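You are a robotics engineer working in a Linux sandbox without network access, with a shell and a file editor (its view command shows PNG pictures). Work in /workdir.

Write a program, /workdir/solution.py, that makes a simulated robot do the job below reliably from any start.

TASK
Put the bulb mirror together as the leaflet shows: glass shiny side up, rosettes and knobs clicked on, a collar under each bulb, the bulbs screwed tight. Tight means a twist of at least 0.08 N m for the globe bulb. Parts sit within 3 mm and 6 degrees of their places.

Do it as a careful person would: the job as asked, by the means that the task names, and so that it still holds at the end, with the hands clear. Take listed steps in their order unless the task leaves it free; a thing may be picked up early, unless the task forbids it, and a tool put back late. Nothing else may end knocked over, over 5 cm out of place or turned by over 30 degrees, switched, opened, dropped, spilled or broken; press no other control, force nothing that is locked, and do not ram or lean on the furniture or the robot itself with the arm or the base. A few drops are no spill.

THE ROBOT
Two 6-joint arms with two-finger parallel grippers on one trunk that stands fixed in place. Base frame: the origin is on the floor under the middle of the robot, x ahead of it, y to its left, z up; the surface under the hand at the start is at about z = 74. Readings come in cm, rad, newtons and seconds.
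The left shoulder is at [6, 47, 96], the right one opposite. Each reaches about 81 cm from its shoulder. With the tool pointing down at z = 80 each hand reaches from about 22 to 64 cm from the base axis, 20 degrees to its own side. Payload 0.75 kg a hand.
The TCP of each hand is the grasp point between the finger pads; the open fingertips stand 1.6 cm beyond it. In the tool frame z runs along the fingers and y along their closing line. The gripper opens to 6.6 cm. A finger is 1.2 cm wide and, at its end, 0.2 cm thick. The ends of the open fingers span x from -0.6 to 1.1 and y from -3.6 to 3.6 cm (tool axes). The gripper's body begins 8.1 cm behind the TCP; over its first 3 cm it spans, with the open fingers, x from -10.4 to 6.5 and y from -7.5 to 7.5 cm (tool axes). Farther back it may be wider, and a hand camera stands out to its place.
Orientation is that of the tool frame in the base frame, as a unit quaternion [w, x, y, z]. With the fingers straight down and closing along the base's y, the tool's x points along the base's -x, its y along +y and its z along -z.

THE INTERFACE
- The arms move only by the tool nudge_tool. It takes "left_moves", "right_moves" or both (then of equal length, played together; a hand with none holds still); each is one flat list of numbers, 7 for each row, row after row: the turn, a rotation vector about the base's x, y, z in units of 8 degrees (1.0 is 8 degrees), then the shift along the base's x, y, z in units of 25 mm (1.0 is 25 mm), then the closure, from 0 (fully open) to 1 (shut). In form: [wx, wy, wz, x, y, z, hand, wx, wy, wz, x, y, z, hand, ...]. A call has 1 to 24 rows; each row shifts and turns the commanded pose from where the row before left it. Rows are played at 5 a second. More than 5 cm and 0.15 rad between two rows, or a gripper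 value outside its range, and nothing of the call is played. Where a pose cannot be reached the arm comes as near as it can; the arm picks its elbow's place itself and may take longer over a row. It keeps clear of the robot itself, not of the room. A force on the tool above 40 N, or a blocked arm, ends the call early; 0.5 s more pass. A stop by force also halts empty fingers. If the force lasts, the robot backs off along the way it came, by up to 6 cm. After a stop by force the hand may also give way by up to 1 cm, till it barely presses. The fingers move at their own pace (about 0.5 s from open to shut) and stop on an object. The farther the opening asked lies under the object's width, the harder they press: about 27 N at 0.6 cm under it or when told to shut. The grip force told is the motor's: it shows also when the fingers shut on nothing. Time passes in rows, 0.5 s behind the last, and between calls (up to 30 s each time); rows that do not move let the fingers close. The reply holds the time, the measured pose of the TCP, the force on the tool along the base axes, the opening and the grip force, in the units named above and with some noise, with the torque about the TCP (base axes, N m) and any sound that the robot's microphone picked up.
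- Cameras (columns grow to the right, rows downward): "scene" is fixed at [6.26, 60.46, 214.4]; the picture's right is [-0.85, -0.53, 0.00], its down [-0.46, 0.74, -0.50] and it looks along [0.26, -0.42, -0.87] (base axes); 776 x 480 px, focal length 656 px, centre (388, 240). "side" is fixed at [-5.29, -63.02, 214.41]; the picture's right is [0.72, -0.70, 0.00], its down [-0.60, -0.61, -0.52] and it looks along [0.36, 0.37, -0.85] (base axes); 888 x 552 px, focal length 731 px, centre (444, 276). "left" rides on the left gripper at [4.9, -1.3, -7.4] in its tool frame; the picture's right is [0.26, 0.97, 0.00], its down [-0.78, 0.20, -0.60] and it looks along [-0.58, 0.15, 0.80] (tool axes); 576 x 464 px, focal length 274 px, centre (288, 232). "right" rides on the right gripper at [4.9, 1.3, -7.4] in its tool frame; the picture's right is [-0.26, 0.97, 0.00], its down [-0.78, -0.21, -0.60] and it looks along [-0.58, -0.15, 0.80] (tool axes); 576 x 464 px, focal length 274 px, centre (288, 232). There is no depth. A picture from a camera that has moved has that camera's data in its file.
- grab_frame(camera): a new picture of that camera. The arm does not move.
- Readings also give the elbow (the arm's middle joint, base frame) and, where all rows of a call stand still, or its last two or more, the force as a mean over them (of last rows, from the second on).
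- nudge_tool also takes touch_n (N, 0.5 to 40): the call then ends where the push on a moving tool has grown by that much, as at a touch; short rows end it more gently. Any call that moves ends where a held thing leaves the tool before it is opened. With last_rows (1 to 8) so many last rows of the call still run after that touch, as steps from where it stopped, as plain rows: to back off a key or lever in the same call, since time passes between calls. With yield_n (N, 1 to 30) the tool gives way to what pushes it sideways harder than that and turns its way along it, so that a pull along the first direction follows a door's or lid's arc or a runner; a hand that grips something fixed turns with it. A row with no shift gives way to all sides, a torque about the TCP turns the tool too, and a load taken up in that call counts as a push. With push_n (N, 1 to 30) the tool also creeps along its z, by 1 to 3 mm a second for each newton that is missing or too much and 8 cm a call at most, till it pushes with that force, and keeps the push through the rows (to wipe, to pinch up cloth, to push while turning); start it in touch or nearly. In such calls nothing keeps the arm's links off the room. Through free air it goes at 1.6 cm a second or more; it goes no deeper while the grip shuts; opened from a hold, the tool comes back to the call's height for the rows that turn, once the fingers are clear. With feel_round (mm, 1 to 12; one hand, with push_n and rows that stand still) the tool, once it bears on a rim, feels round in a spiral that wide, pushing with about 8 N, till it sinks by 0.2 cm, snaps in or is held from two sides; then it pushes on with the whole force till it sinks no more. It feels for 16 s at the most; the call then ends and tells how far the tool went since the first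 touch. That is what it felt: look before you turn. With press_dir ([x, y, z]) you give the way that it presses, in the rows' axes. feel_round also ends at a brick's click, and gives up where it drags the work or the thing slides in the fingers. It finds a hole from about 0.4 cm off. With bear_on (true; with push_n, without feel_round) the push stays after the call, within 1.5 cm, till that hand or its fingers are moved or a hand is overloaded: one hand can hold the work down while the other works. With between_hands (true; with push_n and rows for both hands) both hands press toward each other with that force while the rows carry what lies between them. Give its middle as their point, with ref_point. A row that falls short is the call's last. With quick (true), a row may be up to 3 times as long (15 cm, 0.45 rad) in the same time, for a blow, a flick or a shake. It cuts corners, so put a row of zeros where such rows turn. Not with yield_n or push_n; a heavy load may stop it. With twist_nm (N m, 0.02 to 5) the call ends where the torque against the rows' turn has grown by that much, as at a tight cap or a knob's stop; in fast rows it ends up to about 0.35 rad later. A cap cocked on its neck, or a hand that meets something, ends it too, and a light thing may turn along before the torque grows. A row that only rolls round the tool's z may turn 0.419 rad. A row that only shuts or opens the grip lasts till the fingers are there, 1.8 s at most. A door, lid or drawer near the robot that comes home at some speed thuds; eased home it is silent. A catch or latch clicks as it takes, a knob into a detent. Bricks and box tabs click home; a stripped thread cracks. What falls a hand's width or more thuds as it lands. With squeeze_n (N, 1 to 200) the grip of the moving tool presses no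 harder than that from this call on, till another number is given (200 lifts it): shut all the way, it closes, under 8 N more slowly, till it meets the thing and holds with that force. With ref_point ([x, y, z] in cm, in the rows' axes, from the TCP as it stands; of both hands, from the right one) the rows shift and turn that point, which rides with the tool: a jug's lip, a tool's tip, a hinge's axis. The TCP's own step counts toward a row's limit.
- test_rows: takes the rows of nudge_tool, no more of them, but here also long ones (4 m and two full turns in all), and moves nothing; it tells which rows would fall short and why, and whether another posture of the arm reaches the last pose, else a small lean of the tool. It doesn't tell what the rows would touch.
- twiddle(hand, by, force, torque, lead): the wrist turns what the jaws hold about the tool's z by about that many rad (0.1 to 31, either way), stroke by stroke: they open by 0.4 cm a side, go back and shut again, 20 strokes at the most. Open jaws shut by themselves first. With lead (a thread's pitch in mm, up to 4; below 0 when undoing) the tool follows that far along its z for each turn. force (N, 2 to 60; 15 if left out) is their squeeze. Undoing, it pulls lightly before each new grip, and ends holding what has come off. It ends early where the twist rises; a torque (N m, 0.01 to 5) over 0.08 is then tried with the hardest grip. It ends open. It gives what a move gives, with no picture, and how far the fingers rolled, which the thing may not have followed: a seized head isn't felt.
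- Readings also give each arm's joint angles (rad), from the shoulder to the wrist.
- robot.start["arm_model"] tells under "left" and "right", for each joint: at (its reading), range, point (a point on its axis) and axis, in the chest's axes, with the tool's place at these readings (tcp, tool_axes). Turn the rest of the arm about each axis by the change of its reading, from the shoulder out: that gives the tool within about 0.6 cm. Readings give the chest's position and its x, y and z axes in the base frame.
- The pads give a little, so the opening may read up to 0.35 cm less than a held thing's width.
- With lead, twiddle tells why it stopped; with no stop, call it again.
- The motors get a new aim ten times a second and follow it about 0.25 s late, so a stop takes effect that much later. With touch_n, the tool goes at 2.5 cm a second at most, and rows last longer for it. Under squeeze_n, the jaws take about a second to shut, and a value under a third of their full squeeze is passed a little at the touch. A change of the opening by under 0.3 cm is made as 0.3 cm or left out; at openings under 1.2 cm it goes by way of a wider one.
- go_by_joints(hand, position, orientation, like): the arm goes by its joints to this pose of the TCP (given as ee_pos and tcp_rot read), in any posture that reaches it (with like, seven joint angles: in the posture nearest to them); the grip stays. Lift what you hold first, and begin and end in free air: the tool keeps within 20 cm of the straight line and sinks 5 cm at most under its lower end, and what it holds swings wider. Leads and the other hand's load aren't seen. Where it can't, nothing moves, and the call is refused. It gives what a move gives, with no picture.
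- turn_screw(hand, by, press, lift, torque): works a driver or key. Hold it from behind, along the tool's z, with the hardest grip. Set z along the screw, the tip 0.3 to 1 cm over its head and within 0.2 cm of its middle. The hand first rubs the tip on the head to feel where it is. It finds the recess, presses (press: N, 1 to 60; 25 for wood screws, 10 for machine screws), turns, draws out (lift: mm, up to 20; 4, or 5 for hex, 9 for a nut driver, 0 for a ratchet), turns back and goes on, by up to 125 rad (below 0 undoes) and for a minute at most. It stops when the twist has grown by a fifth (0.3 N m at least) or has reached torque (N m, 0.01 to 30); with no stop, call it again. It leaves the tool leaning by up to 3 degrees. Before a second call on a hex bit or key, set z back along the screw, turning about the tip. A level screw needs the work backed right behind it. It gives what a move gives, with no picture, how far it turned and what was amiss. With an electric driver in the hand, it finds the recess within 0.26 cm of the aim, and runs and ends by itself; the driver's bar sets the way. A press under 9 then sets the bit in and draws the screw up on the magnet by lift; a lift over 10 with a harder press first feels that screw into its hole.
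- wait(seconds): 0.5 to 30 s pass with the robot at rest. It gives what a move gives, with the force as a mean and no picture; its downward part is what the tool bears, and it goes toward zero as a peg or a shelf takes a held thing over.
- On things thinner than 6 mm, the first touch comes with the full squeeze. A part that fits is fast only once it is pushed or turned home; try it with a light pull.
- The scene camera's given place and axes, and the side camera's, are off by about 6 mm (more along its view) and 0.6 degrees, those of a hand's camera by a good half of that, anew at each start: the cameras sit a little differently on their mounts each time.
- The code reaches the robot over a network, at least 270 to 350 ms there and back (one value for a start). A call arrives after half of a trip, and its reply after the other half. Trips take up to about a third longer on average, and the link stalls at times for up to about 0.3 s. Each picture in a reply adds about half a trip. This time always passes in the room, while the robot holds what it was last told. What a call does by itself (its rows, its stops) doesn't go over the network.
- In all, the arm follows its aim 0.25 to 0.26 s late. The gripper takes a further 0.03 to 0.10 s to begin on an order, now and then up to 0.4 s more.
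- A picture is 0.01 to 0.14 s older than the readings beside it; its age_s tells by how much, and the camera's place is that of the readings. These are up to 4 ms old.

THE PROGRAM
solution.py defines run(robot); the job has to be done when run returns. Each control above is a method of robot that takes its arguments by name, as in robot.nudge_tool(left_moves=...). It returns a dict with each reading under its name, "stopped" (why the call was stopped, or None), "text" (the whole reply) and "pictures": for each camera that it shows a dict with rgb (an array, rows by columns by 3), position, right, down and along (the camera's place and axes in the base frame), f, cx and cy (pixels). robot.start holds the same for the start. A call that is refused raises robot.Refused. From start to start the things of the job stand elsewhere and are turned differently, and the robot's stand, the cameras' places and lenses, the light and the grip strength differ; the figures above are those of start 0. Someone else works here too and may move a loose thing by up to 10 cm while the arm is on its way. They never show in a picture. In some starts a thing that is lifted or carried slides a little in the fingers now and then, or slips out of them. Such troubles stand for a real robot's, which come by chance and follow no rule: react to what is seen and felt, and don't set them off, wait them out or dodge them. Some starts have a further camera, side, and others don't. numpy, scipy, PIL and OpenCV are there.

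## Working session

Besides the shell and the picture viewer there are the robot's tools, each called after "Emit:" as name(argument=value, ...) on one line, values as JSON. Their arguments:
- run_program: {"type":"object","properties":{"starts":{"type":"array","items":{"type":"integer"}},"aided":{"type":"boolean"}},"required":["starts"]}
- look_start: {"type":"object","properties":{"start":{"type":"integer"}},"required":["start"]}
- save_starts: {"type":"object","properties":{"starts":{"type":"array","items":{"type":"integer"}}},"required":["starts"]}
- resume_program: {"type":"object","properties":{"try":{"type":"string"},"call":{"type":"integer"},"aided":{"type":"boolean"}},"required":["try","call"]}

Start 0 reads:
t: 0.0
left_ee_pos: [34.87, 5.35, 100.08]
left_tcp_rot: [-0.008, 0.002, 1.0, 0.009]
left_ft_force: [0.3, -0.1, -0.6]
left_moment: [0.02, 0.02, -0.03]
left_width: 6.59
left_gripper_force: 0.0
left_joint angles: [0.963, 0.571, 0.0, 0.93, 0.002, 1.663, 0.96]
left_elbow: [18.1, 29.51, 118.02]
right_ee_pos: [40.67, -42.47, 104.08]
right_tcp_rot: [-0.01, 0.0, 1.0, -0.001]
right_ft_force: [-1.0, 0.2, 0.1]
right_moment: [0.04, 0.01, 0.0]
right_width: 6.59
right_gripper_force: 0.0
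right_joint angles: [0.129, -0.017, 0.0, 1.656, 0.0, 1.522, 0.127]
right_elbow: [11.4, -46.29, 126.09]
chest position: [-0.0, -0.0, 96.0]
chest axes: [[1.0, -0.0004, 0.0], [0.0004, 1.0, 0.0], [0.0, 0.0, 1.0]]
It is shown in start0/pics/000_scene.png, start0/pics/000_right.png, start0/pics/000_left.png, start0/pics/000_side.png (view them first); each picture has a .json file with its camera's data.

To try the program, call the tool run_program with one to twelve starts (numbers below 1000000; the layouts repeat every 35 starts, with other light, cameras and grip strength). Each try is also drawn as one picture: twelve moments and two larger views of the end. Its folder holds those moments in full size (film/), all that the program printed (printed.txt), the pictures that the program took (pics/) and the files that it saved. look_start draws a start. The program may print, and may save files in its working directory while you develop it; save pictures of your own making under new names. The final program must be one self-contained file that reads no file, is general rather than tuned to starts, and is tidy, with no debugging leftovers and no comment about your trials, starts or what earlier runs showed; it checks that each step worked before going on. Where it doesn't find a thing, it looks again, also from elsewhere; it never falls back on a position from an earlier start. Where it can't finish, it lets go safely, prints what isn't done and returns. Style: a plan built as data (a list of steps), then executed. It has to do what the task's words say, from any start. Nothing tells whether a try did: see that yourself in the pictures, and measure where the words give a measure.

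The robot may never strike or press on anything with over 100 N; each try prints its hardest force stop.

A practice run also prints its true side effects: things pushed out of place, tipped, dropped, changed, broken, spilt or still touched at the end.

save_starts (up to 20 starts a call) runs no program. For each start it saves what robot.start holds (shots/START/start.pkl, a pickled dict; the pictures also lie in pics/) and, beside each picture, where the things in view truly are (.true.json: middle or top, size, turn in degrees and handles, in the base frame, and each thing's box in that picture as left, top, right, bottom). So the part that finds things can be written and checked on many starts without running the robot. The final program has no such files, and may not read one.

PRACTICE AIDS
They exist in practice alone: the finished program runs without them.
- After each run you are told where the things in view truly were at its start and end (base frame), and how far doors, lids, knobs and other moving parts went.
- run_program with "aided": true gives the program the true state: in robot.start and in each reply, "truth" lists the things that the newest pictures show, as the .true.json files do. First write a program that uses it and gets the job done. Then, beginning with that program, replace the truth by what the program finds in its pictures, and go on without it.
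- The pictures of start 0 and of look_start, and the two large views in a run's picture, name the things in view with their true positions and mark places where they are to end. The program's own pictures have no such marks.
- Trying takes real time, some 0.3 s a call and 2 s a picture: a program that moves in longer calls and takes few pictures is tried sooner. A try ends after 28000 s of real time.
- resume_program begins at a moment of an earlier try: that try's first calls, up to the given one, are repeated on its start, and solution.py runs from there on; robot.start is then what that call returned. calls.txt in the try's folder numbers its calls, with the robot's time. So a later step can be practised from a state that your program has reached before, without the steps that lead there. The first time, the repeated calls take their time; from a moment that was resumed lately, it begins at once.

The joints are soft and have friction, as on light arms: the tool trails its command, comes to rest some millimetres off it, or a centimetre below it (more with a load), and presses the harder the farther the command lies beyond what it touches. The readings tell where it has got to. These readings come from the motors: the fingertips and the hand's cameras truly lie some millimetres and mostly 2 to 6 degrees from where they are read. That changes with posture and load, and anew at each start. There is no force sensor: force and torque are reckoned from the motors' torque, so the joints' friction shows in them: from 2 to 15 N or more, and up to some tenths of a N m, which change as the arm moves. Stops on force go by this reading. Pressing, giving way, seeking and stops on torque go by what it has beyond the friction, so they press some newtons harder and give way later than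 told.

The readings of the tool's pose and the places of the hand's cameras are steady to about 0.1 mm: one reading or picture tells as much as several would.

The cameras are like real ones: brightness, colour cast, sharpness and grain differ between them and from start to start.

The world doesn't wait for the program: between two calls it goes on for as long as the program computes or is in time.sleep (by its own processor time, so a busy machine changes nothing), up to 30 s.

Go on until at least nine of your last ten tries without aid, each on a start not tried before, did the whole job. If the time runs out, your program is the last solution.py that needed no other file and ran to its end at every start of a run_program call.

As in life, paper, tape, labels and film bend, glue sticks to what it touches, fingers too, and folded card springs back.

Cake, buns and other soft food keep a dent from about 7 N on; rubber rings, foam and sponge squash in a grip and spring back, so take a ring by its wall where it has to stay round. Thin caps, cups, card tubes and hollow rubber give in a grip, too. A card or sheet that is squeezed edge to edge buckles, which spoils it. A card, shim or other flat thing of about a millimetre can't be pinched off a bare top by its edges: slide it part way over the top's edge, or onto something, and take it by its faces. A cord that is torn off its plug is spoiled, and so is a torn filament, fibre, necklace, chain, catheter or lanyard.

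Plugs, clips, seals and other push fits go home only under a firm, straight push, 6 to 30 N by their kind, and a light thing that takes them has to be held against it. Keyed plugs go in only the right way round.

```bash
cd /workdir; ls -laR . | head -60; nproc; free -g; python3 -V; pip list 2>/dev/null | head -50
```

```text
.:
total 16
drwxr-xr-x  4 agent agent 4096 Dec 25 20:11 .
drwxr-xr-x 22 root  root  4096 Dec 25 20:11 ..
drwxr-xr-x  2 agent agent 4096 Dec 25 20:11 pics
drwxr-xr-x  3 agent agent 4096 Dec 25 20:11 start0

./pics:
total 8
drwxr-xr-x 2 agent agent 4096 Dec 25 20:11 .
drwxr-xr-x 4 agent agent 4096 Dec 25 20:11 ..

./start0:
total 12
drwxr-xr-x 3 agent agent 4096 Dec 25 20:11 .
drwxr-xr-x 4 agent agent 4096 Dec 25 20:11 ..
drwxr-xr-x 2 agent agent 4096 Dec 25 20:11 pics

./start0/pics:
total 2192
drwxr-xr-x 2 agent agent   4096 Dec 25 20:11 .
drwxr-xr-x 3 agent agent   4096 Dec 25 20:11 ..
-rw-r--r-- 1 agent agent    194 Jan  1  1970 000_left.json
-rw-r--r-- 1 agent agent 347133 Jan  1  1970 000_left.png
-rw-r--r-- 1 agent agent    199 Jan  1  1970 000_right.json
-rw-r--r-- 1 agent agent 343952 Jan  1  1970 000_right.png
-rw-r--r-- 1 agent agent    194 Jan  1  1970 000_scene.json
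-rw-r--r-- 1 agent agent 650672 Jan  1  1970 000_scene.png
-rw-r--r-- 1 agent agent    197 Jan  1  1970 000_side.json
-rw-r--r-- 1 agent agent 873312 Jan  1  1970 000_side.png
2
               total        used        free      shared  buff/cache   available
Mem:               3           0           3           0           0           3
Swap:              0           0           0
Python 3.13.15
```

View /workdir/start0/pics/000_scene.png

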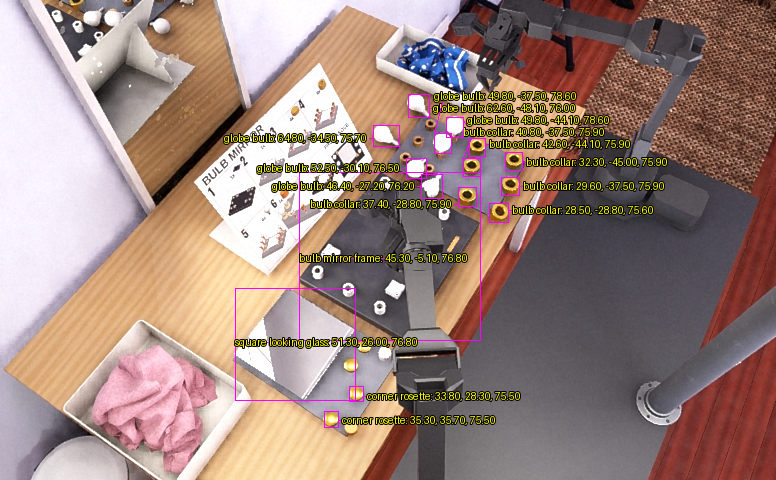

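View /workdir/start0/pics/000_side.png

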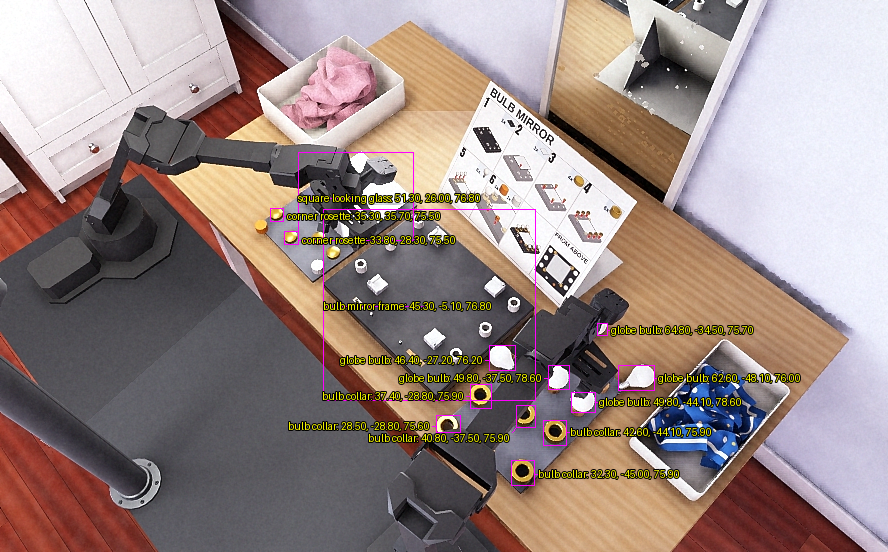

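View /workdir/start0/pics/000_left.png

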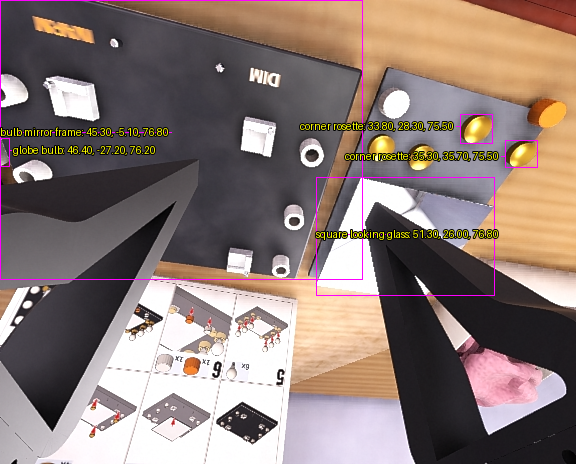

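View /workdir/start0/pics/000_right.png

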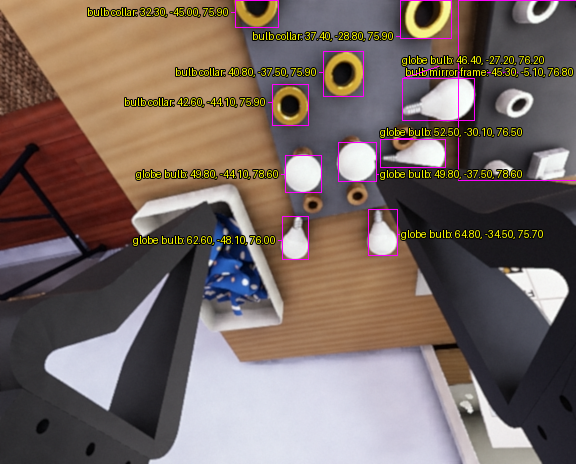

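Emit:
save_starts(starts=[0,1,2,3,4,5,6,7,8,9,10,11,12,13,14,15,16,17,18,19])

```text
shots/0: start.pkl, pics/000_scene.true.json, pics/000_right.true.json, pics/000_left.true.json, pics/000_side.true.json
shots/1: start.pkl, pics/000_scene.true.json, pics/000_right.true.json, pics/000_left.true.json, pics/000_side.true.json
shots/2: start.pkl, pics/000_scene.true.json, pics/000_right.true.json, pics/000_left.true.json, pics/000_side.true.json
shots/3: start.pkl, pics/000_scene.true.json, pics/000_right.true.json, pics/000_left.true.json, pics/000_side.true.json
shots/4: start.pkl, pics/000_scene.true.json, pics/000_right.true.json, pics/000_left.true.json, pics/000_side.true.json
shots/5: start.pkl, pics/000_scene.true.json, pics/000_right.true.json, pics/000_left.true.json, pics/000_side.true.json
shots/6: start.pkl, pics/000_scene.true.json, pics/000_right.true.json, pics/000_left.true.json, pics/000_side.true.json
shots/7: start.pkl, pics/000_scene.true.json, pics/000_right.true.json, pics/000_left.true.json, pics/000_side.true.json
shots/8: start.pkl, pics/000_scene.true.json, pics/000_right.true.json, pics/000_left.true.json, pics/000_side.true.json
shots/9: start.pkl, pics/000_scene.true.json, pics/000_right.true.json, pics/000_left.true.json, pics/000_side.true.json
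shots/10: start.pkl, pics/000_scene.true.json, pics/000_right.true.json, pics/000_left.true.json, pics/000_side.true.json
shots/11: start.pkl, pics/000_scene.true.json, pics/000_right.true.json, pics/000_left.true.json, pics/000_side.true.json
shots/12: start.pkl, pics/000_scene.true.json, pics/000_right.true.json, pics/000_left.true.json, pics/000_side.true.json
shots/13: start.pkl, pics/000_scene.true.json, pics/000_right.true.json, pics/000_left.true.json, pics/000_side.true.json
shots/14: start.pkl, pics/000_scene.true.json, pics/000_right.true.json, pics/000_left.true.json, pics/000_side.true.json
shots/15: start.pkl, pics/000_scene.true.json, pics/000_right.true.json, pics/000_left.true.json, pics/000_side.true.json
shots/16: start.pkl, pics/000_scene.true.json, pics/000_right.true.json, pics/000_left.true.json, pics/000_side.true.json
shots/17: start.pkl, pics/000_scene.true.json, pics/000_right.true.json, pics/000_left.true.json, pics/000_side.true.json
shots/18: start.pkl, pics/000_scene.true.json, pics/000_right.true.json, pics/000_left.true.json, pics/000_side.true.json
shots/19: start.pkl, pics/000_scene.true.json, pics/000_right.true.json, pics/000_left.true.json, pics/000_side.true.json
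```

```bash
cd /workdir; cat start0/pics/*.json; python3 -c "
import numpy, scipy, cv2, PIL; print(numpy.__version__, scipy.__version__, cv2.__version__, PIL.__version__)"; python3 -c "import matplotlib" ; python3 -c "import torch"; python3 -c "import sklearn"; which gcc g++ cc
```

```text
{"position": [30.11, 3.95, 107.58], "right": [-0.2517, 0.9676, 0.0245], "down": [0.7863, 0.1897, 0.588], "along": [0.5643, 0.1673, -0.8085], "f": 274.0, "cx": 288.0, "cy": 232.0, "age_s": 0.043}{"position": [35.92, -41.21, 111.54], "right": [0.2558, 0.9667, -0.0063], "down": [0.7877, -0.2046, 0.5811], "along": [0.5605, -0.1535, -0.8138], "f": 274.0, "cx": 288.0, "cy": 232.0, "age_s": 0.027}{"position": [6.26, 60.46, 214.4], "right": [-0.8493, -0.5279, 0.0], "down": [-0.4577, 0.7364, -0.4982], "along": [0.263, -0.4231, -0.8671], "f": 655.5, "cx": 388.0, "cy": 240.0, "age_s": 0.086}{"position": [-5.29, -63.02, 214.41], "right": [0.7174, -0.6966, 0.0], "down": [-0.5953, -0.6131, -0.5193], "along": [0.3618, 0.3726, -0.8546], "f": 730.6, "cx": 444.0, "cy": 276.0, "age_s": 0.097}2.3.5 1.16.1 4.12.0 12.3.0Traceback (most recent call last):
  File "<string>", line 1, in <module>
    import matplotlib
ModuleNotFoundError: No module named 'matplotlib'
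Traceback (most recent call last):
  File "<string>", line 1, in <module>
    import torch
ModuleNotFoundError: No module named 'torch'
Traceback (most recent call last):
  File "<string>", line 1, in <module>
    import sklearn
ModuleNotFoundError: No module named 'sklearn'
which: no gcc in (/usr/local/sbin:/usr/local/bin:/usr/sbin:/usr/bin:/sbin:/bin)
which: no g++ in (/usr/local/sbin:/usr/local/bin:/usr/sbin:/usr/bin:/sbin:/bin)
which: no cc in (/usr/local/sbin:/usr/local/bin:/usr/sbin:/usr/bin:/sbin:/bin)
```

Emit:
save_starts(starts=[20,21,22,23,24,25,26,27,28,29,30,31,32,33,34])

```text
shots/20: start.pkl, pics/000_scene.true.json, pics/000_right.true.json, pics/000_left.true.json, pics/000_side.true.json
shots/21: start.pkl, pics/000_scene.true.json, pics/000_right.true.json, pics/000_left.true.json, pics/000_side.true.json
shots/22: start.pkl, pics/000_scene.true.json, pics/000_right.true.json, pics/000_left.true.json, pics/000_side.true.json
shots/23: start.pkl, pics/000_scene.true.json, pics/000_right.true.json, pics/000_left.true.json, pics/000_side.true.json
shots/24: start.pkl, pics/000_scene.true.json, pics/000_right.true.json, pics/000_left.true.json, pics/000_side.true.json
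shots/25: start.pkl, pics/000_scene.true.json, pics/000_right.true.json, pics/000_left.true.json, pics/000_side.true.json
shots/26: start.pkl, pics/000_scene.true.json, pics/000_right.true.json, pics/000_left.true.json, pics/000_side.true.json
shots/27: start.pkl, pics/000_scene.true.json, pics/000_right.true.json, pics/000_left.true.json, pics/000_side.true.json
shots/28: start.pkl, pics/000_scene.true.json, pics/000_right.true.json, pics/000_left.true.json, pics/000_side.true.json
shots/29: start.pkl, pics/000_scene.true.json, pics/000_right.true.json, pics/000_left.true.json, pics/000_side.true.json
shots/30: start.pkl, pics/000_scene.true.json, pics/000_right.true.json, pics/000_left.true.json, pics/000_side.true.json
shots/31: start.pkl, pics/000_scene.true.json, pics/000_right.true.json, pics/000_left.true.json, pics/000_side.true.json
shots/32: start.pkl, pics/000_scene.true.json, pics/000_right.true.json, pics/000_left.true.json, pics/000_side.true.json
shots/33: start.pkl, pics/000_scene.true.json, pics/000_right.true.json, pics/000_left.true.json, pics/000_side.true.json
shots/34: start.pkl, pics/000_scene.true.json, pics/000_right.true.json, pics/000_left.true.json, pics/000_side.true.json
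```

```bash
cd /workdir; ls shots/0 shots/0/pics; cat shots/0/pics/000_scene.true.json; echo; python3 -c "
import pickle
d=pickle.load(open('shots/0/start.pkl','rb'))
for k,v in d.items():
    if k=='pictures':
        for c,p in v.items(): print(c,{a:(b if a!='rgb' else b.shape) for a,b in p.items()})
    else: print(k,':',v)
"
```

```text
shots/0:
pics
start.pkl

shots/0/pics:
000_left.json
000_left.png
000_left.true.json
000_right.json
000_right.png
000_right.true.json
000_scene.json
000_scene.png
000_scene.true.json
000_side.json
000_side.png
000_side.true.json
{"time_s": 0.0, "things": [{"name": "bulb mirror frame", "centre": [45.3, -5.1, 76.8], "size": [36.0, 29.0, 5.6], "yaw": -90.0, "tilt": 0, "foot_top_z": [74.0, 79.6], "box": [299, 172, 480, 340]}, {"name": "square looking glass", "centre": [51.3, 26.0, 76.8], "size": [19.0, 19.0, 0.4], "yaw": -91.0, "tilt": 0, "foot_top_z": [76.6, 77.0], "box": [235, 288, 355, 400]}, {"name": "bulb collar", "centre": [37.4, -28.8, 75.9], "size": [4.2, 4.0, 2.2], "yaw": -65.0, "tilt": 0, "foot_top_z": [74.8, 77.0], "box": [458, 187, 476, 206]}, {"name": "bulb collar", "centre": [40.8, -37.5, 75.9], "size": [4.2, 4.0, 2.2], "yaw": -90.0, "tilt": 0, "foot_top_z": [74.8, 77.0], "box": [463, 158, 480, 176]}, {"name": "bulb collar", "centre": [42.6, -44.1, 75.9], "size": [4.2, 4.0, 2.2], "yaw": -21.0, "tilt": 0, "foot_top_z": [74.8, 77.0], "box": [469, 138, 485, 156]}, {"name": "bulb collar", "centre": [28.5, -28.8, 75.6], "size": [4.2, 4.0, 2.2], "yaw": 130.0, "tilt": 17, "foot_top_z": [73.8, 77.5], "box": [489, 203, 508, 222]}, {"name": "bulb collar", "centre": [29.6, -37.5, 75.9], "size": [4.2, 4.0, 2.2], "yaw": 6.0, "tilt": 0, "foot_top_z": [74.8, 77.0], "box": [501, 177, 519, 195]}, {"name": "bulb collar", "centre": [32.3, -45.0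, 75.9], "size": [4.2, 4.0, 2.2], "yaw": 160.0, "tilt": 0, "foot_top_z": [74.8, 77.0], "box": [505, 152, 522, 170]}, {"name": "globe bulb", "centre": [52.5, -30.1, 76.5], "size": [4.5, 4.5, 7.7], "yaw": -165.0, "tilt": 71, "foot_top_z": [72.3, 80.8], "box": [406, 158, 426, 178]}, {"name": "globe bulb", "centre": [64.8, -34.5, 75.7], "size": [4.5, 4.5, 7.7], "yaw": -179.0, "tilt": 71, "foot_top_z": [72.4, 79.1], "box": [373, 125, 399, 146]}, {"name": "globe bulb", "centre": [62.6, -48.1, 76.0], "size": [4.5, 4.5, 7.7], "yaw": 160.0, "tilt": 81, "foot_top_z": [73.2, 78.8], "box": [408, 94, 429, 117]}, {"name": "globe bulb", "centre": [46.4, -27.2, 76.2], "size": [4.5, 4.5, 7.7], "yaw": -97.0, "tilt": 89, "foot_top_z": [73.9, 78.5], "box": [421, 174, 442, 198]}, {"name": "globe bulb", "centre": [49.8, -37.5, 78.6], "size": [4.5, 4.5, 7.7], "yaw": -90.0, "tilt": 0, "foot_top_z": [74.8, 82.5], "box": [434, 133, 451, 153]}, {"name": "globe bulb", "centre": [49.8, -44.1, 78.6], "size": [4.5, 4.5, 7.7], "yaw": -90.0, "tilt": 0, "foot_top_z": [74.8, 82.5], "box": [446, 117, 463, 137]}, {"name": "corner rosette", "centre": [35.3, 35.7, 75.5], "size": [3.0, 3.0, 1.4], "yaw": -166.0, "tilt": 0, "foot_top_z": [74.8, 76.2], "box": [324, 411, 338, 427]}, {"name": "corner rosette", "centre": [33.8, 28.3, 75.5], "size": [3.0, 3.0, 1.4], "yaw": -169.0, "tilt": 0, "foot_top_z": [74.8, 76.2], "box": [349, 386, 363, 401]}]}
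stopped : None
text : t: 0.0
left_ee_pos: [34.87, 5.35, 100.08]
left_tcp_rot: [-0.008, 0.002, 1.0, 0.009]
left_ft_force: [0.3, -0.1, -0.6]
left_moment: [0.02, 0.02, -0.03]
left_width: 6.59
left_gripper_force: 0.0
left_joint angles: [0.963, 0.571, 0.0, 0.93, 0.002, 1.663, 0.96]
left_elbow: [18.1, 29.51, 118.02]
right_ee_pos: [40.67, -42.47, 104.08]
right_tcp_rot: [-0.01, 0.0, 1.0, -0.001]
right_ft_force: [-1.0, 0.2, 0.1]
right_moment: [0.04, 0.01, 0.0]
right_width: 6.59
right_gripper_force: 0.0
right_joint angles: [0.129, -0.017, 0.0, 1.656, 0.0, 1.522, 0.127]
right_elbow: [11.4, -46.29, 126.09]
chest position: [-0.0, -0.0, 96.0]
chest axes: [[1.0, -0.0004, 0.0], [0.0004, 1.0, 0.0], [0.0, 0.0, 1.0]]
t : 0.0
left_ee_pos : [34.87, 5.35, 100.08]
left_tcp_rot : [-0.008, 0.002, 1.0, 0.009]
left_ft_force : [0.3, -0.1, -0.6]
left_moment : [0.02, 0.02, -0.03]
left_width : 6.59
left_gripper_force : 0.0
left_joint angles : [0.963, 0.571, 0.0, 0.93, 0.002, 1.663, 0.96]
left_elbow : [18.1, 29.51, 118.02]
right_ee_pos : [40.67, -42.47, 104.08]
right_tcp_rot : [-0.01, 0.0, 1.0, -0.001]
right_ft_force : [-1.0, 0.2, 0.1]
right_moment : [0.04, 0.01, 0.0]
right_width : 6.59
right_gripper_force : 0.0
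right_joint angles : [0.129, -0.017, 0.0, 1.656, 0.0, 1.522, 0.127]
right_elbow : [11.4, -46.29, 126.09]
chest position : [-0.0, -0.0, 96.0]
chest axes : [[1.0, -0.0004, 0.0], [0.0004, 1.0, 0.0], [0.0, 0.0, 1.0]]
scene {'position': array([  6.26,  60.46, 214.4 ]), 'right': array([-0.8493, -0.5279,  0.    ]), 'down': array([-0.4577,  0.7364, -0.4982]), 'along': array([ 0.263 , -0.4231, -0.8671]), 'f': 655.5, 'cx': 388.0, 'cy': 240.0, 'age_s': 0.086, 'rgb': (480, 776, 3)}
right {'position': array([ 35.92, -41.21, 111.54]), 'right': array([ 0.2558,  0.9667, -0.0063]), 'down': array([ 0.7877, -0.2046,  0.5811]), 'along': array([ 0.5605, -0.1535, -0.8138]), 'f': 274.0, 'cx': 288.0, 'cy': 232.0, 'age_s': 0.027, 'rgb': (464, 576, 3)}
left {'position': array([ 30.11,   3.95, 107.58]), 'right': array([-0.2517,  0.9676,  0.0245]), 'down': array([0.7863, 0.1897, 0.588 ]), 'along': array([ 0.5643,  0.1673, -0.8085]), 'f': 274.0, 'cx': 288.0, 'cy': 232.0, 'age_s': 0.043, 'rgb': (464, 576, 3)}
side {'position': array([ -5.29, -63.02, 214.41]), 'right': array([ 0.7174, -0.6966,  0.    ]), 'down': array([-0.5953, -0.6131, -0.5193]), 'along': array([ 0.3618,  0.3726, -0.8546]), 'f': 730.6, 'cx': 444.0, 'cy': 276.0, 'age_s': 0.097, 'rgb': (552, 888, 3)}
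arm_model : {'left': {'at': [0.96395, 0.57142, 0.00017, 0.93078, 0.00175, 1.66417, 0.95941], 'range': [[-3.05433, 3.05433], [-1.81514, 1.22173], [0.0, 0.0], [0.03491, 3.10669], [-3.05433, 3.05433], [-1.8326, 2.19911], [-3.05433, 3.05433]], 'point': [[6.0, 47.0, -4.8], [6.0, 47.0, 0.0], [6.0, 47.0, 0.0], [18.11, 29.56, 22.01], [29.49, 13.17, 23.38], [35.18, 4.97, 24.06], [35.02, 5.18, 13.59]], 'axis': [[0.0, 0.0, -1.0], [0.8214, 0.5703, 0.0], [0.0, 0.0, 0.0], [0.8214, 0.5703, 0.0], [-0.569, 0.8195, -0.0684], [0.8215, 0.5702, -0.0017], [0.0156, -0.0195, 0.9997]], 'slides': [False, False, False, False, False, False, False], 'tcp': [34.88, 5.36, 4.1], 'tool_axes': [[-0.9999, 0.0038, 0.0149], [0.004, 0.9998, 0.0194], [-0.0148, 0.0195, -0.9997]]}, 'right': {'at': [0.12968, -0.01728, 0.0, 1.65649, 0.00035, 1.52193, 0.12828], 'range': [[-3.05433, 3.05433], [-1.81514, 1.22173], [0.0, 0.0], [0.03491, 3.10669], [-3.05433, 3.05433], [-1.8326, 2.19911], [-3.05433, 3.05433]], 'point': [[6.0, -47.0, -4.81], [6.0, -47.0, 0.0], [6.0, -47.0, 0.0], [11.39, -46.3, 30.1], [31.18, -43.72, 28.73], [41.07, -42.43, 28.05], [40.86, -42.45, 17.57]], 'axis': [[0.0, 0.0, 1.0], [-0.1293, 0.9916, 0.0], [0.0, 0.0, 0.0], [-0.1293, 0.9916, 0.0], [0.9893, 0.129, -0.0684], [-0.1292, 0.9916, 0.0004], [-0.0195, -0.0022, -0.9998]], 'slides': [False, False, False, False, False, False, False], 'tcp': [40.69, -42.47, 8.08], 'tool_axes': [[-0.9998, -0.0006, 0.0187], [-0.0006, 1.0, -0.0022], [-0.0187, -0.0022, -0.9998]]}}
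```

```bash
cd /workdir; mkdir -p dev v; cat > dev/u.py <<'E'
import pickle, json, numpy as np, cv2, glob
def load(s): return pickle.load(open(f'/workdir/shots/{s}/start.pkl','rb'))
def truth(s):
    out=[]
    for f in sorted(glob.glob(f'/workdir/shots/{s}/pics/*.true.json')):
        for t in json.load(open(f))['things']:
            if not any(o['name']==t['name'] and o['centre']==t['centre'] for o in out): out.append(t)
    return out
def save(name,rgb,k=1):
    if k!=1: rgb=cv2.resize(rgb,None,fx=k,fy=k,interpolation=cv2.INTER_CUBIC)
    cv2.imwrite('/workdir/v/'+name+'.png',rgb[:,:,::-1])
def proj(p,X):
    d=np.asarray(X,float)-p['position']; z=d@p['along']
    return np.stack([p['cx']+p['f']*(d@p['right'])/z,p['cy']+p['f']*(d@p['down'])/z],-1)
def ortho(p,z,x0,x1,y0,y1,s):
    xs=np.arange(x1,x0,-1/s); ys=np.arange(y1,y0,-1/s)
    X=np.stack([*np.meshgrid(xs,ys,indexing='ij'),np.full((len(xs),len(ys)),z)],-1)
    uv=proj(p,X).astype(np.float32)
    return cv2.remap(p['rgb'],uv[...,0]-.5,uv[...,1]-.5,cv2.INTER_CUBIC)
E
python3 - <<'E'
import sys; sys.path.insert(0,'dev')
from u import *
for s in range(35):
    d=load(s); T=truth(s)
    fr=[t for t in T if 'frame' in t['name']][0]
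    gl=[t for t in T if 'glass' in t['name']]
    from collections import Counter
    print(s,list(d['pictures']),fr['centre'],fr['size'],fr['yaw'],[(g['centre'],g['yaw'],g['tilt'],g['size']) for g in gl],dict(Counter(t['name'].split()[-1] for t in T)))
d=load(0)
save('a',d['pictures']['side']['rgb'][70:320,420:660],4)
save('b',d['pictures']['left']['rgb'],2)
E
```

```text
0 ['scene', 'right', 'left', 'side'] [45.3, -5.1, 76.8] [36.0, 29.0, 5.6] -90.0 [([51.3, 26.0, 76.8], -91.0, 0, [19.0, 19.0, 0.4])] {'frame': 1, 'glass': 1, 'collar': 6, 'bulb': 6, 'rosette': 2}
1 ['scene', 'right', 'left', 'side'] [43.0, -4.7, 76.8] [36.0, 29.0, 5.6] -89.0 [([50.5, 26.3, 76.8], -90.0, 0, [19.0, 19.0, 0.4])] {'frame': 1, 'glass': 1, 'collar': 6, 'bulb': 6, 'rosette': 2}
2 ['scene', 'right', 'left', 'side'] [40.0, 4.3, 76.8] [36.0, 29.0, 5.6] -90.0 [([45.5, 36.3, 76.8], -90.0, 0, [19.0, 19.0, 0.4])] {'frame': 1, 'glass': 1, 'collar': 6, 'bulb': 6, 'rosette': 2}
3 ['scene', 'right', 'left', 'side'] [47.6, 8.6, 76.8] [36.0, 29.0, 5.6] -91.0 [([56.9, 41.7, 76.8], -90.0, 0, [19.0, 19.0, 0.4])] {'frame': 1, 'glass': 1, 'collar': 6, 'bulb': 6, 'rosette': 2}
4 ['scene', 'right', 'left', 'side'] [44.7, 0.4, 76.8] [36.0, 29.0, 5.6] -92.0 [([51.4, 31.7, 76.8], -92.0, 0, [19.0, 19.0, 0.4])] {'frame': 1, 'glass': 1, 'collar': 6, 'bulb': 6, 'rosette': 2}
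5 ['scene', 'right', 'left', 'side'] [47.8, 3.7, 76.8] [36.0, 29.0, 5.6] -88.0 [([51.0, 37.2, 76.8], -87.0, 0, [19.0, 19.0, 0.4])] {'frame': 1, 'glass': 1, 'collar': 6, 'bulb': 6, 'rosette': 2}
6 ['scene', 'right', 'left', 'side'] [45.0, 4.3, 76.8] [36.0, 29.0, 5.6] -90.0 [([50.5, 36.3, 76.8], -90.0, 0, [19.0, 19.0, 0.4])] {'frame': 1, 'glass': 1, 'collar': 6, 'bulb': 6, 'rosette': 2}
7 ['scene', 'right', 'left', 'side'] [47.6, 14.0, 76.8] [36.0, 29.0, 5.6] -93.0 [([50.5, 46.3, 76.8], -90.0, 0, [19.0, 19.0, 0.4])] {'frame': 1, 'glass': 1, 'collar': 6, 'bulb': 6, 'rosette': 2}
8 ['scene', 'right', 'left', 'side'] [46.7, 15.6, 76.8] [36.0, 29.0, 5.6] -90.0 [([50.0, 46.3, 76.8], -89.0, 0, [19.0, 19.0, 0.4])] {'frame': 1, 'glass': 1, 'collar': 6, 'bulb': 6, 'rosette': 2}
9 ['scene', 'right', 'left', 'side'] [42.6, 4.0, 76.8] [36.0, 29.0, 5.6] -89.0 [([51.0, 36.6, 76.8], -91.0, 0, [19.0, 19.0, 0.4])] {'frame': 1, 'glass': 1, 'collar': 6, 'bulb': 6, 'rosette': 2}
10 ['scene', 'right', 'left', 'side'] [45.0, 4.3, 76.8] [36.0, 29.0, 5.6] -90.0 [([50.5, 36.3, 76.8], -90.0, 0, [19.0, 19.0, 0.4])] {'frame': 1, 'glass': 1, 'collar': 6, 'bulb': 6, 'rosette': 2}
11 ['scene', 'right', 'left', 'side'] [55.0, 4.3, 76.8] [36.0, 29.0, 5.6] -90.0 [([60.5, 36.3, 76.8], -90.0, 0, [19.0, 19.0, 0.4])] {'frame': 1, 'glass': 1, 'collar': 6, 'bulb': 6, 'rosette': 2}
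12 ['scene', 'right', 'left', 'side'] [50.8, -0.9, 76.8] [36.0, 29.0, 5.6] -92.0 [([56.8, 31.2, 76.8], -93.0, 0, [19.0, 19.0, 0.4])] {'frame': 1, 'glass': 1, 'collar': 6, 'bulb': 6, 'rosette': 2}
13 ['scene', 'right', 'left', 'side'] [45.0, -5.7, 76.8] [36.0, 29.0, 5.6] -90.0 [([53.8, 27.0, 76.8], -91.0, 0, [19.0, 19.0, 0.4])] {'frame': 1, 'glass': 1, 'collar': 6, 'bulb': 6, 'rosette': 2}
14 ['scene', 'right', 'left', 'side'] [45.9, 0.1, 76.8] [36.0, 29.0, 5.6] -89.0 [([50.5, 31.3, 76.8], -90.0, 0, [19.0, 19.0, 0.4])] {'frame': 1, 'glass': 1, 'collar': 6, 'bulb': 6, 'rosette': 2}
15 ['scene', 'right', 'left', 'side'] [48.0, 5.3, 76.8] [36.0, 29.0, 5.6] -87.0 [([51.4, 36.4, 76.8], -92.0, 0, [19.0, 19.0, 0.4])] {'frame': 1, 'glass': 1, 'collar': 6, 'bulb': 6, 'rosette': 2}
16 ['scene', 'right', 'left', 'side'] [50.2, 0.9, 76.8] [36.0, 29.0, 5.6] -91.0 [([55.5, 31.3, 76.8], -90.0, 0, [19.0, 19.0, 0.4])] {'frame': 1, 'glass': 1, 'collar': 6, 'bulb': 6, 'rosette': 2}
17 ['scene', 'right', 'left', 'side'] [42.4, -2.5, 76.8] [36.0, 29.0, 5.6] -90.0 [([50.5, 31.3, 76.8], -90.0, 0, [19.0, 19.0, 0.4])] {'frame': 1, 'glass': 1, 'collar': 6, 'bulb': 6, 'rosette': 2}
18 ['scene', 'right', 'left', 'side'] [41.0, 15.4, 76.8] [36.0, 29.0, 5.6] -89.0 [([50.1, 46.6, 76.8], -88.0, 0, [19.0, 19.0, 0.4])] {'frame': 1, 'glass': 1, 'collar': 6, 'bulb': 6, 'rosette': 2}
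19 ['scene', 'right', 'left', 'side'] [54.4, -4.6, 76.8] [36.0, 29.0, 5.6] -92.0 [([60.5, 26.3, 76.8], -90.0, 0, [19.0, 19.0, 0.4])] {'frame': 1, 'glass': 1, 'collar': 6, 'bulb': 6, 'rosette': 2}
20 ['scene', 'right', 'left', 'side'] [45.0, 4.3, 76.8] [36.0, 29.0, 5.6] -90.0 [([50.5, 36.3, 76.8], -90.0, 0, [19.0, 19.0, 0.4])] {'frame': 1, 'glass': 1, 'collar': 6, 'bulb': 6, 'rosette': 2}
21 ['scene', 'right', 'left', 'side'] [48.2, 5.4, 76.8] [36.0, 29.0, 5.6] -87.0 [([50.5, 36.3, 76.8], -90.0, 0, [19.0, 19.0, 0.4])] {'frame': 1, 'glass': 1, 'collar': 6, 'bulb': 6, 'rosette': 2}
22 ['scene', 'right', 'left', 'side'] [48.2, 9.7, 76.8] [36.0, 29.0, 5.6] -92.0 [([58.3, 42.6, 76.8], -87.0, 0, [19.0, 19.0, 0.4])] {'frame': 1, 'glass': 1, 'collar': 6, 'bulb': 6, 'rosette': 2}
23 ['scene', 'right', 'left', 'side'] [41.2, 9.5, 76.8] [36.0, 29.0, 5.6] -94.0 [([50.5, 41.3, 76.8], -90.0, 0, [19.0, 19.0, 0.4])] {'frame': 1, 'glass': 1, 'collar': 6, 'bulb': 6, 'rosette': 2}
24 ['scene', 'right', 'left', 'side'] [43.5, 4.8, 76.8] [36.0, 29.0, 5.6] -88.0 [([50.5, 36.3, 76.8], -90.0, 0, [19.0, 19.0, 0.4])] {'frame': 1, 'glass': 1, 'collar': 6, 'bulb': 6, 'rosette': 2}
25 ['scene', 'right', 'left', 'side'] [50.9, -0.8, 76.8] [36.0, 29.0, 5.6] -87.0 [([55.5, 31.3, 76.8], -90.0, 0, [19.0, 19.0, 0.4])] {'frame': 1, 'glass': 1, 'collar': 6, 'bulb': 6, 'rosette': 2}
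26 ['scene', 'right', 'left', 'side'] [46.4, 3.7, 76.8] [36.0, 29.0, 5.6] -95.0 [([57.0, 36.3, 76.8], -90.0, 0, [19.0, 19.0, 0.4])] {'frame': 1, 'glass': 1, 'collar': 6, 'bulb': 6, 'rosette': 2}
27 ['scene', 'right', 'left', 'side'] [47.0, 4.5, 76.8] [36.0, 29.0, 5.6] -88.0 [([50.7, 37.9, 76.8], -87.0, 0, [19.0, 19.0, 0.4])] {'frame': 1, 'glass': 1, 'collar': 6, 'bulb': 6, 'rosette': 2}
28 ['scene', 'right', 'left', 'side'] [51.6, 0.2, 76.8] [36.0, 29.0, 5.6] -88.0 [([54.6, 31.4, 76.8], -92.0, 0, [19.0, 19.0, 0.4])] {'frame': 1, 'glass': 1, 'collar': 6, 'bulb': 6, 'rosette': 2}
29 ['scene', 'right', 'left', 'side'] [54.9, 9.9, 76.8] [36.0, 29.0, 5.6] -86.0 [([60.8, 41.7, 76.8], -91.0, 0, [19.0, 19.0, 0.4])] {'frame': 1, 'glass': 1, 'collar': 6, 'bulb': 6, 'rosette': 2}
30 ['scene', 'right', 'left', 'side'] [45.2, 4.9, 76.8] [36.0, 29.0, 5.6] -90.0 [([50.5, 36.3, 76.8], -90.0, 0, [19.0, 19.0, 0.4])] {'frame': 1, 'glass': 1, 'collar': 6, 'bulb': 6, 'rosette': 2}
31 ['scene', 'right', 'left', 'side'] [46.9, -4.8, 76.8] [36.0, 29.0, 5.6] -89.0 [([51.4, 26.5, 76.8], -89.0, 0, [19.0, 19.0, 0.4])] {'frame': 1, 'glass': 1, 'collar': 6, 'bulb': 6, 'rosette': 2}
32 ['scene', 'right', 'left', 'side'] [44.4, 4.8, 76.8] [36.0, 29.0, 5.6] -91.0 [([50.5, 36.3, 76.8], -90.0, 0, [19.0, 19.0, 0.4])] {'frame': 1, 'glass': 1, 'collar': 6, 'bulb': 6, 'rosette': 2}
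33 ['scene', 'right', 'left', 'side'] [45.0, 4.3, 76.8] [36.0, 29.0, 5.6] -90.0 [([53.8, 37.8, 76.8], -87.0, 0, [19.0, 19.0, 0.4])] {'frame': 1, 'glass': 1, 'collar': 6, 'bulb': 6, 'rosette': 2}
34 ['scene', 'right', 'left', 'side'] [45.0, 4.3, 76.8] [36.0, 29.0, 5.6] -90.0 [([52.9, 36.4, 76.8], -91.0, 0, [19.0, 19.0, 0.4])] {'frame': 1, 'glass': 1, 'collar': 6, 'bulb': 6, 'rosette': 2}
```

View /workdir/v/a.png

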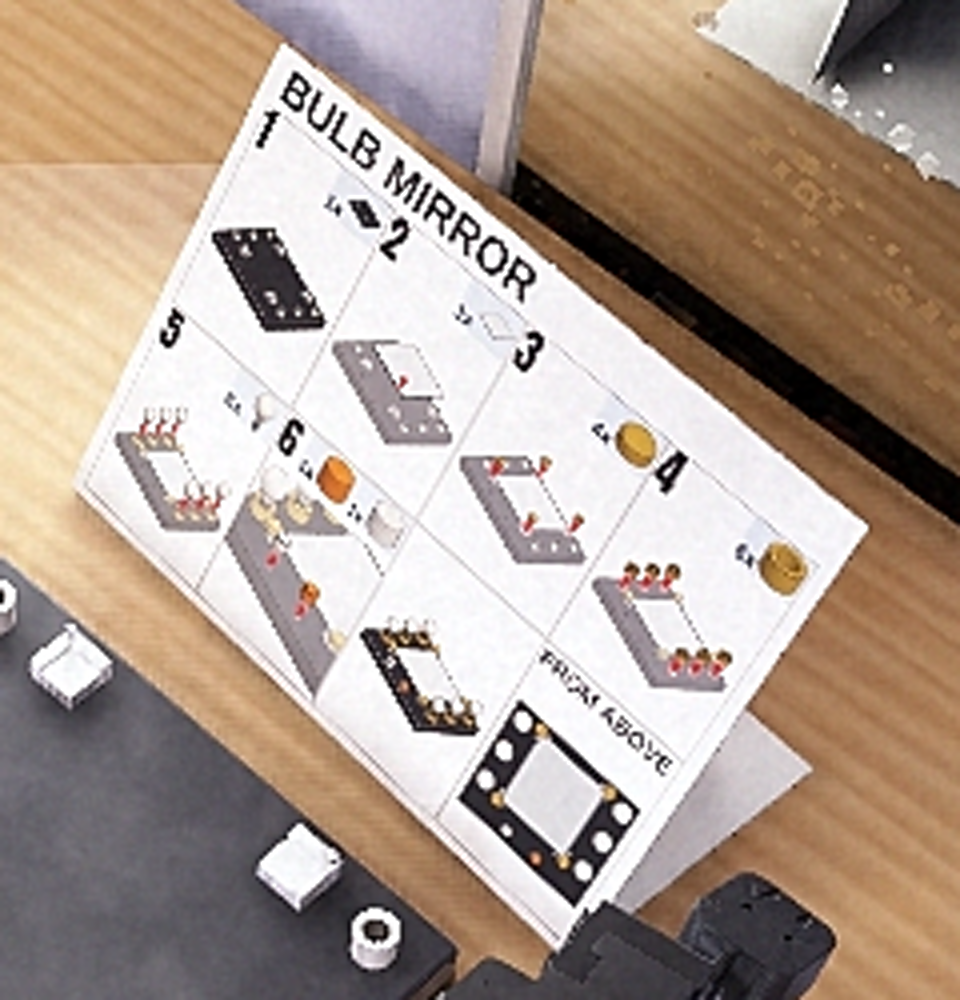

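View /workdir/v/b.png

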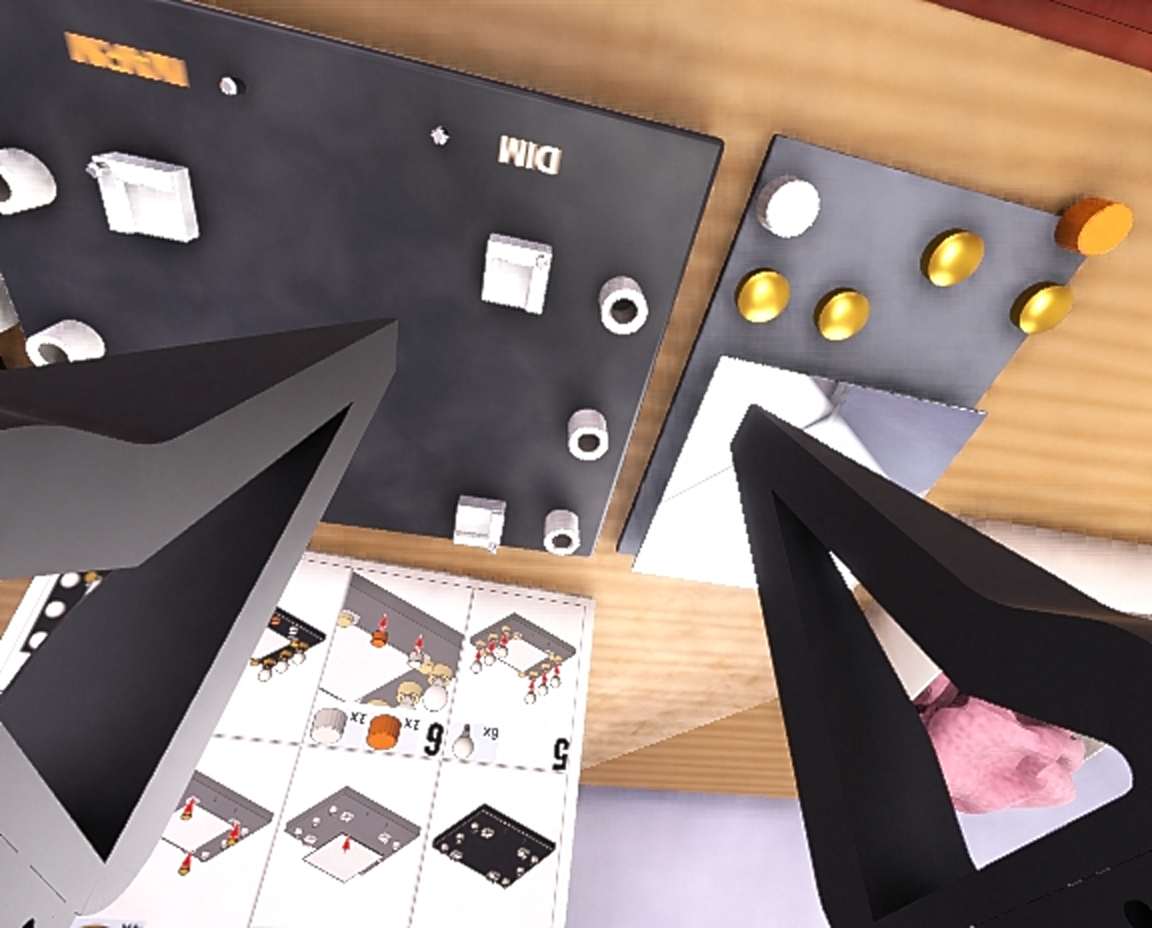

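```bash
cd /workdir; python3 - <<'E'
import sys; sys.path.insert(0,'dev')
from u import *
for g in range(3):
    ims=[]
    for s in range(g*12,min(35,g*12+12)):
        d=load(s)
        im=ortho(d['pictures']['scene'],75.5,15,85,-65,70,4.6).copy()
        cv2.putText(im,str(s),(5,25),0,.9,(255,0,0),2)
        ims.append(im)
    while len(ims)<12: ims.append(ims[0]*0)
    save(f'lay{g}',np.vstack([np.hstack(ims[i*3:i*3+3]) for i in range(4)]))
E
```

```text
(no output)
```

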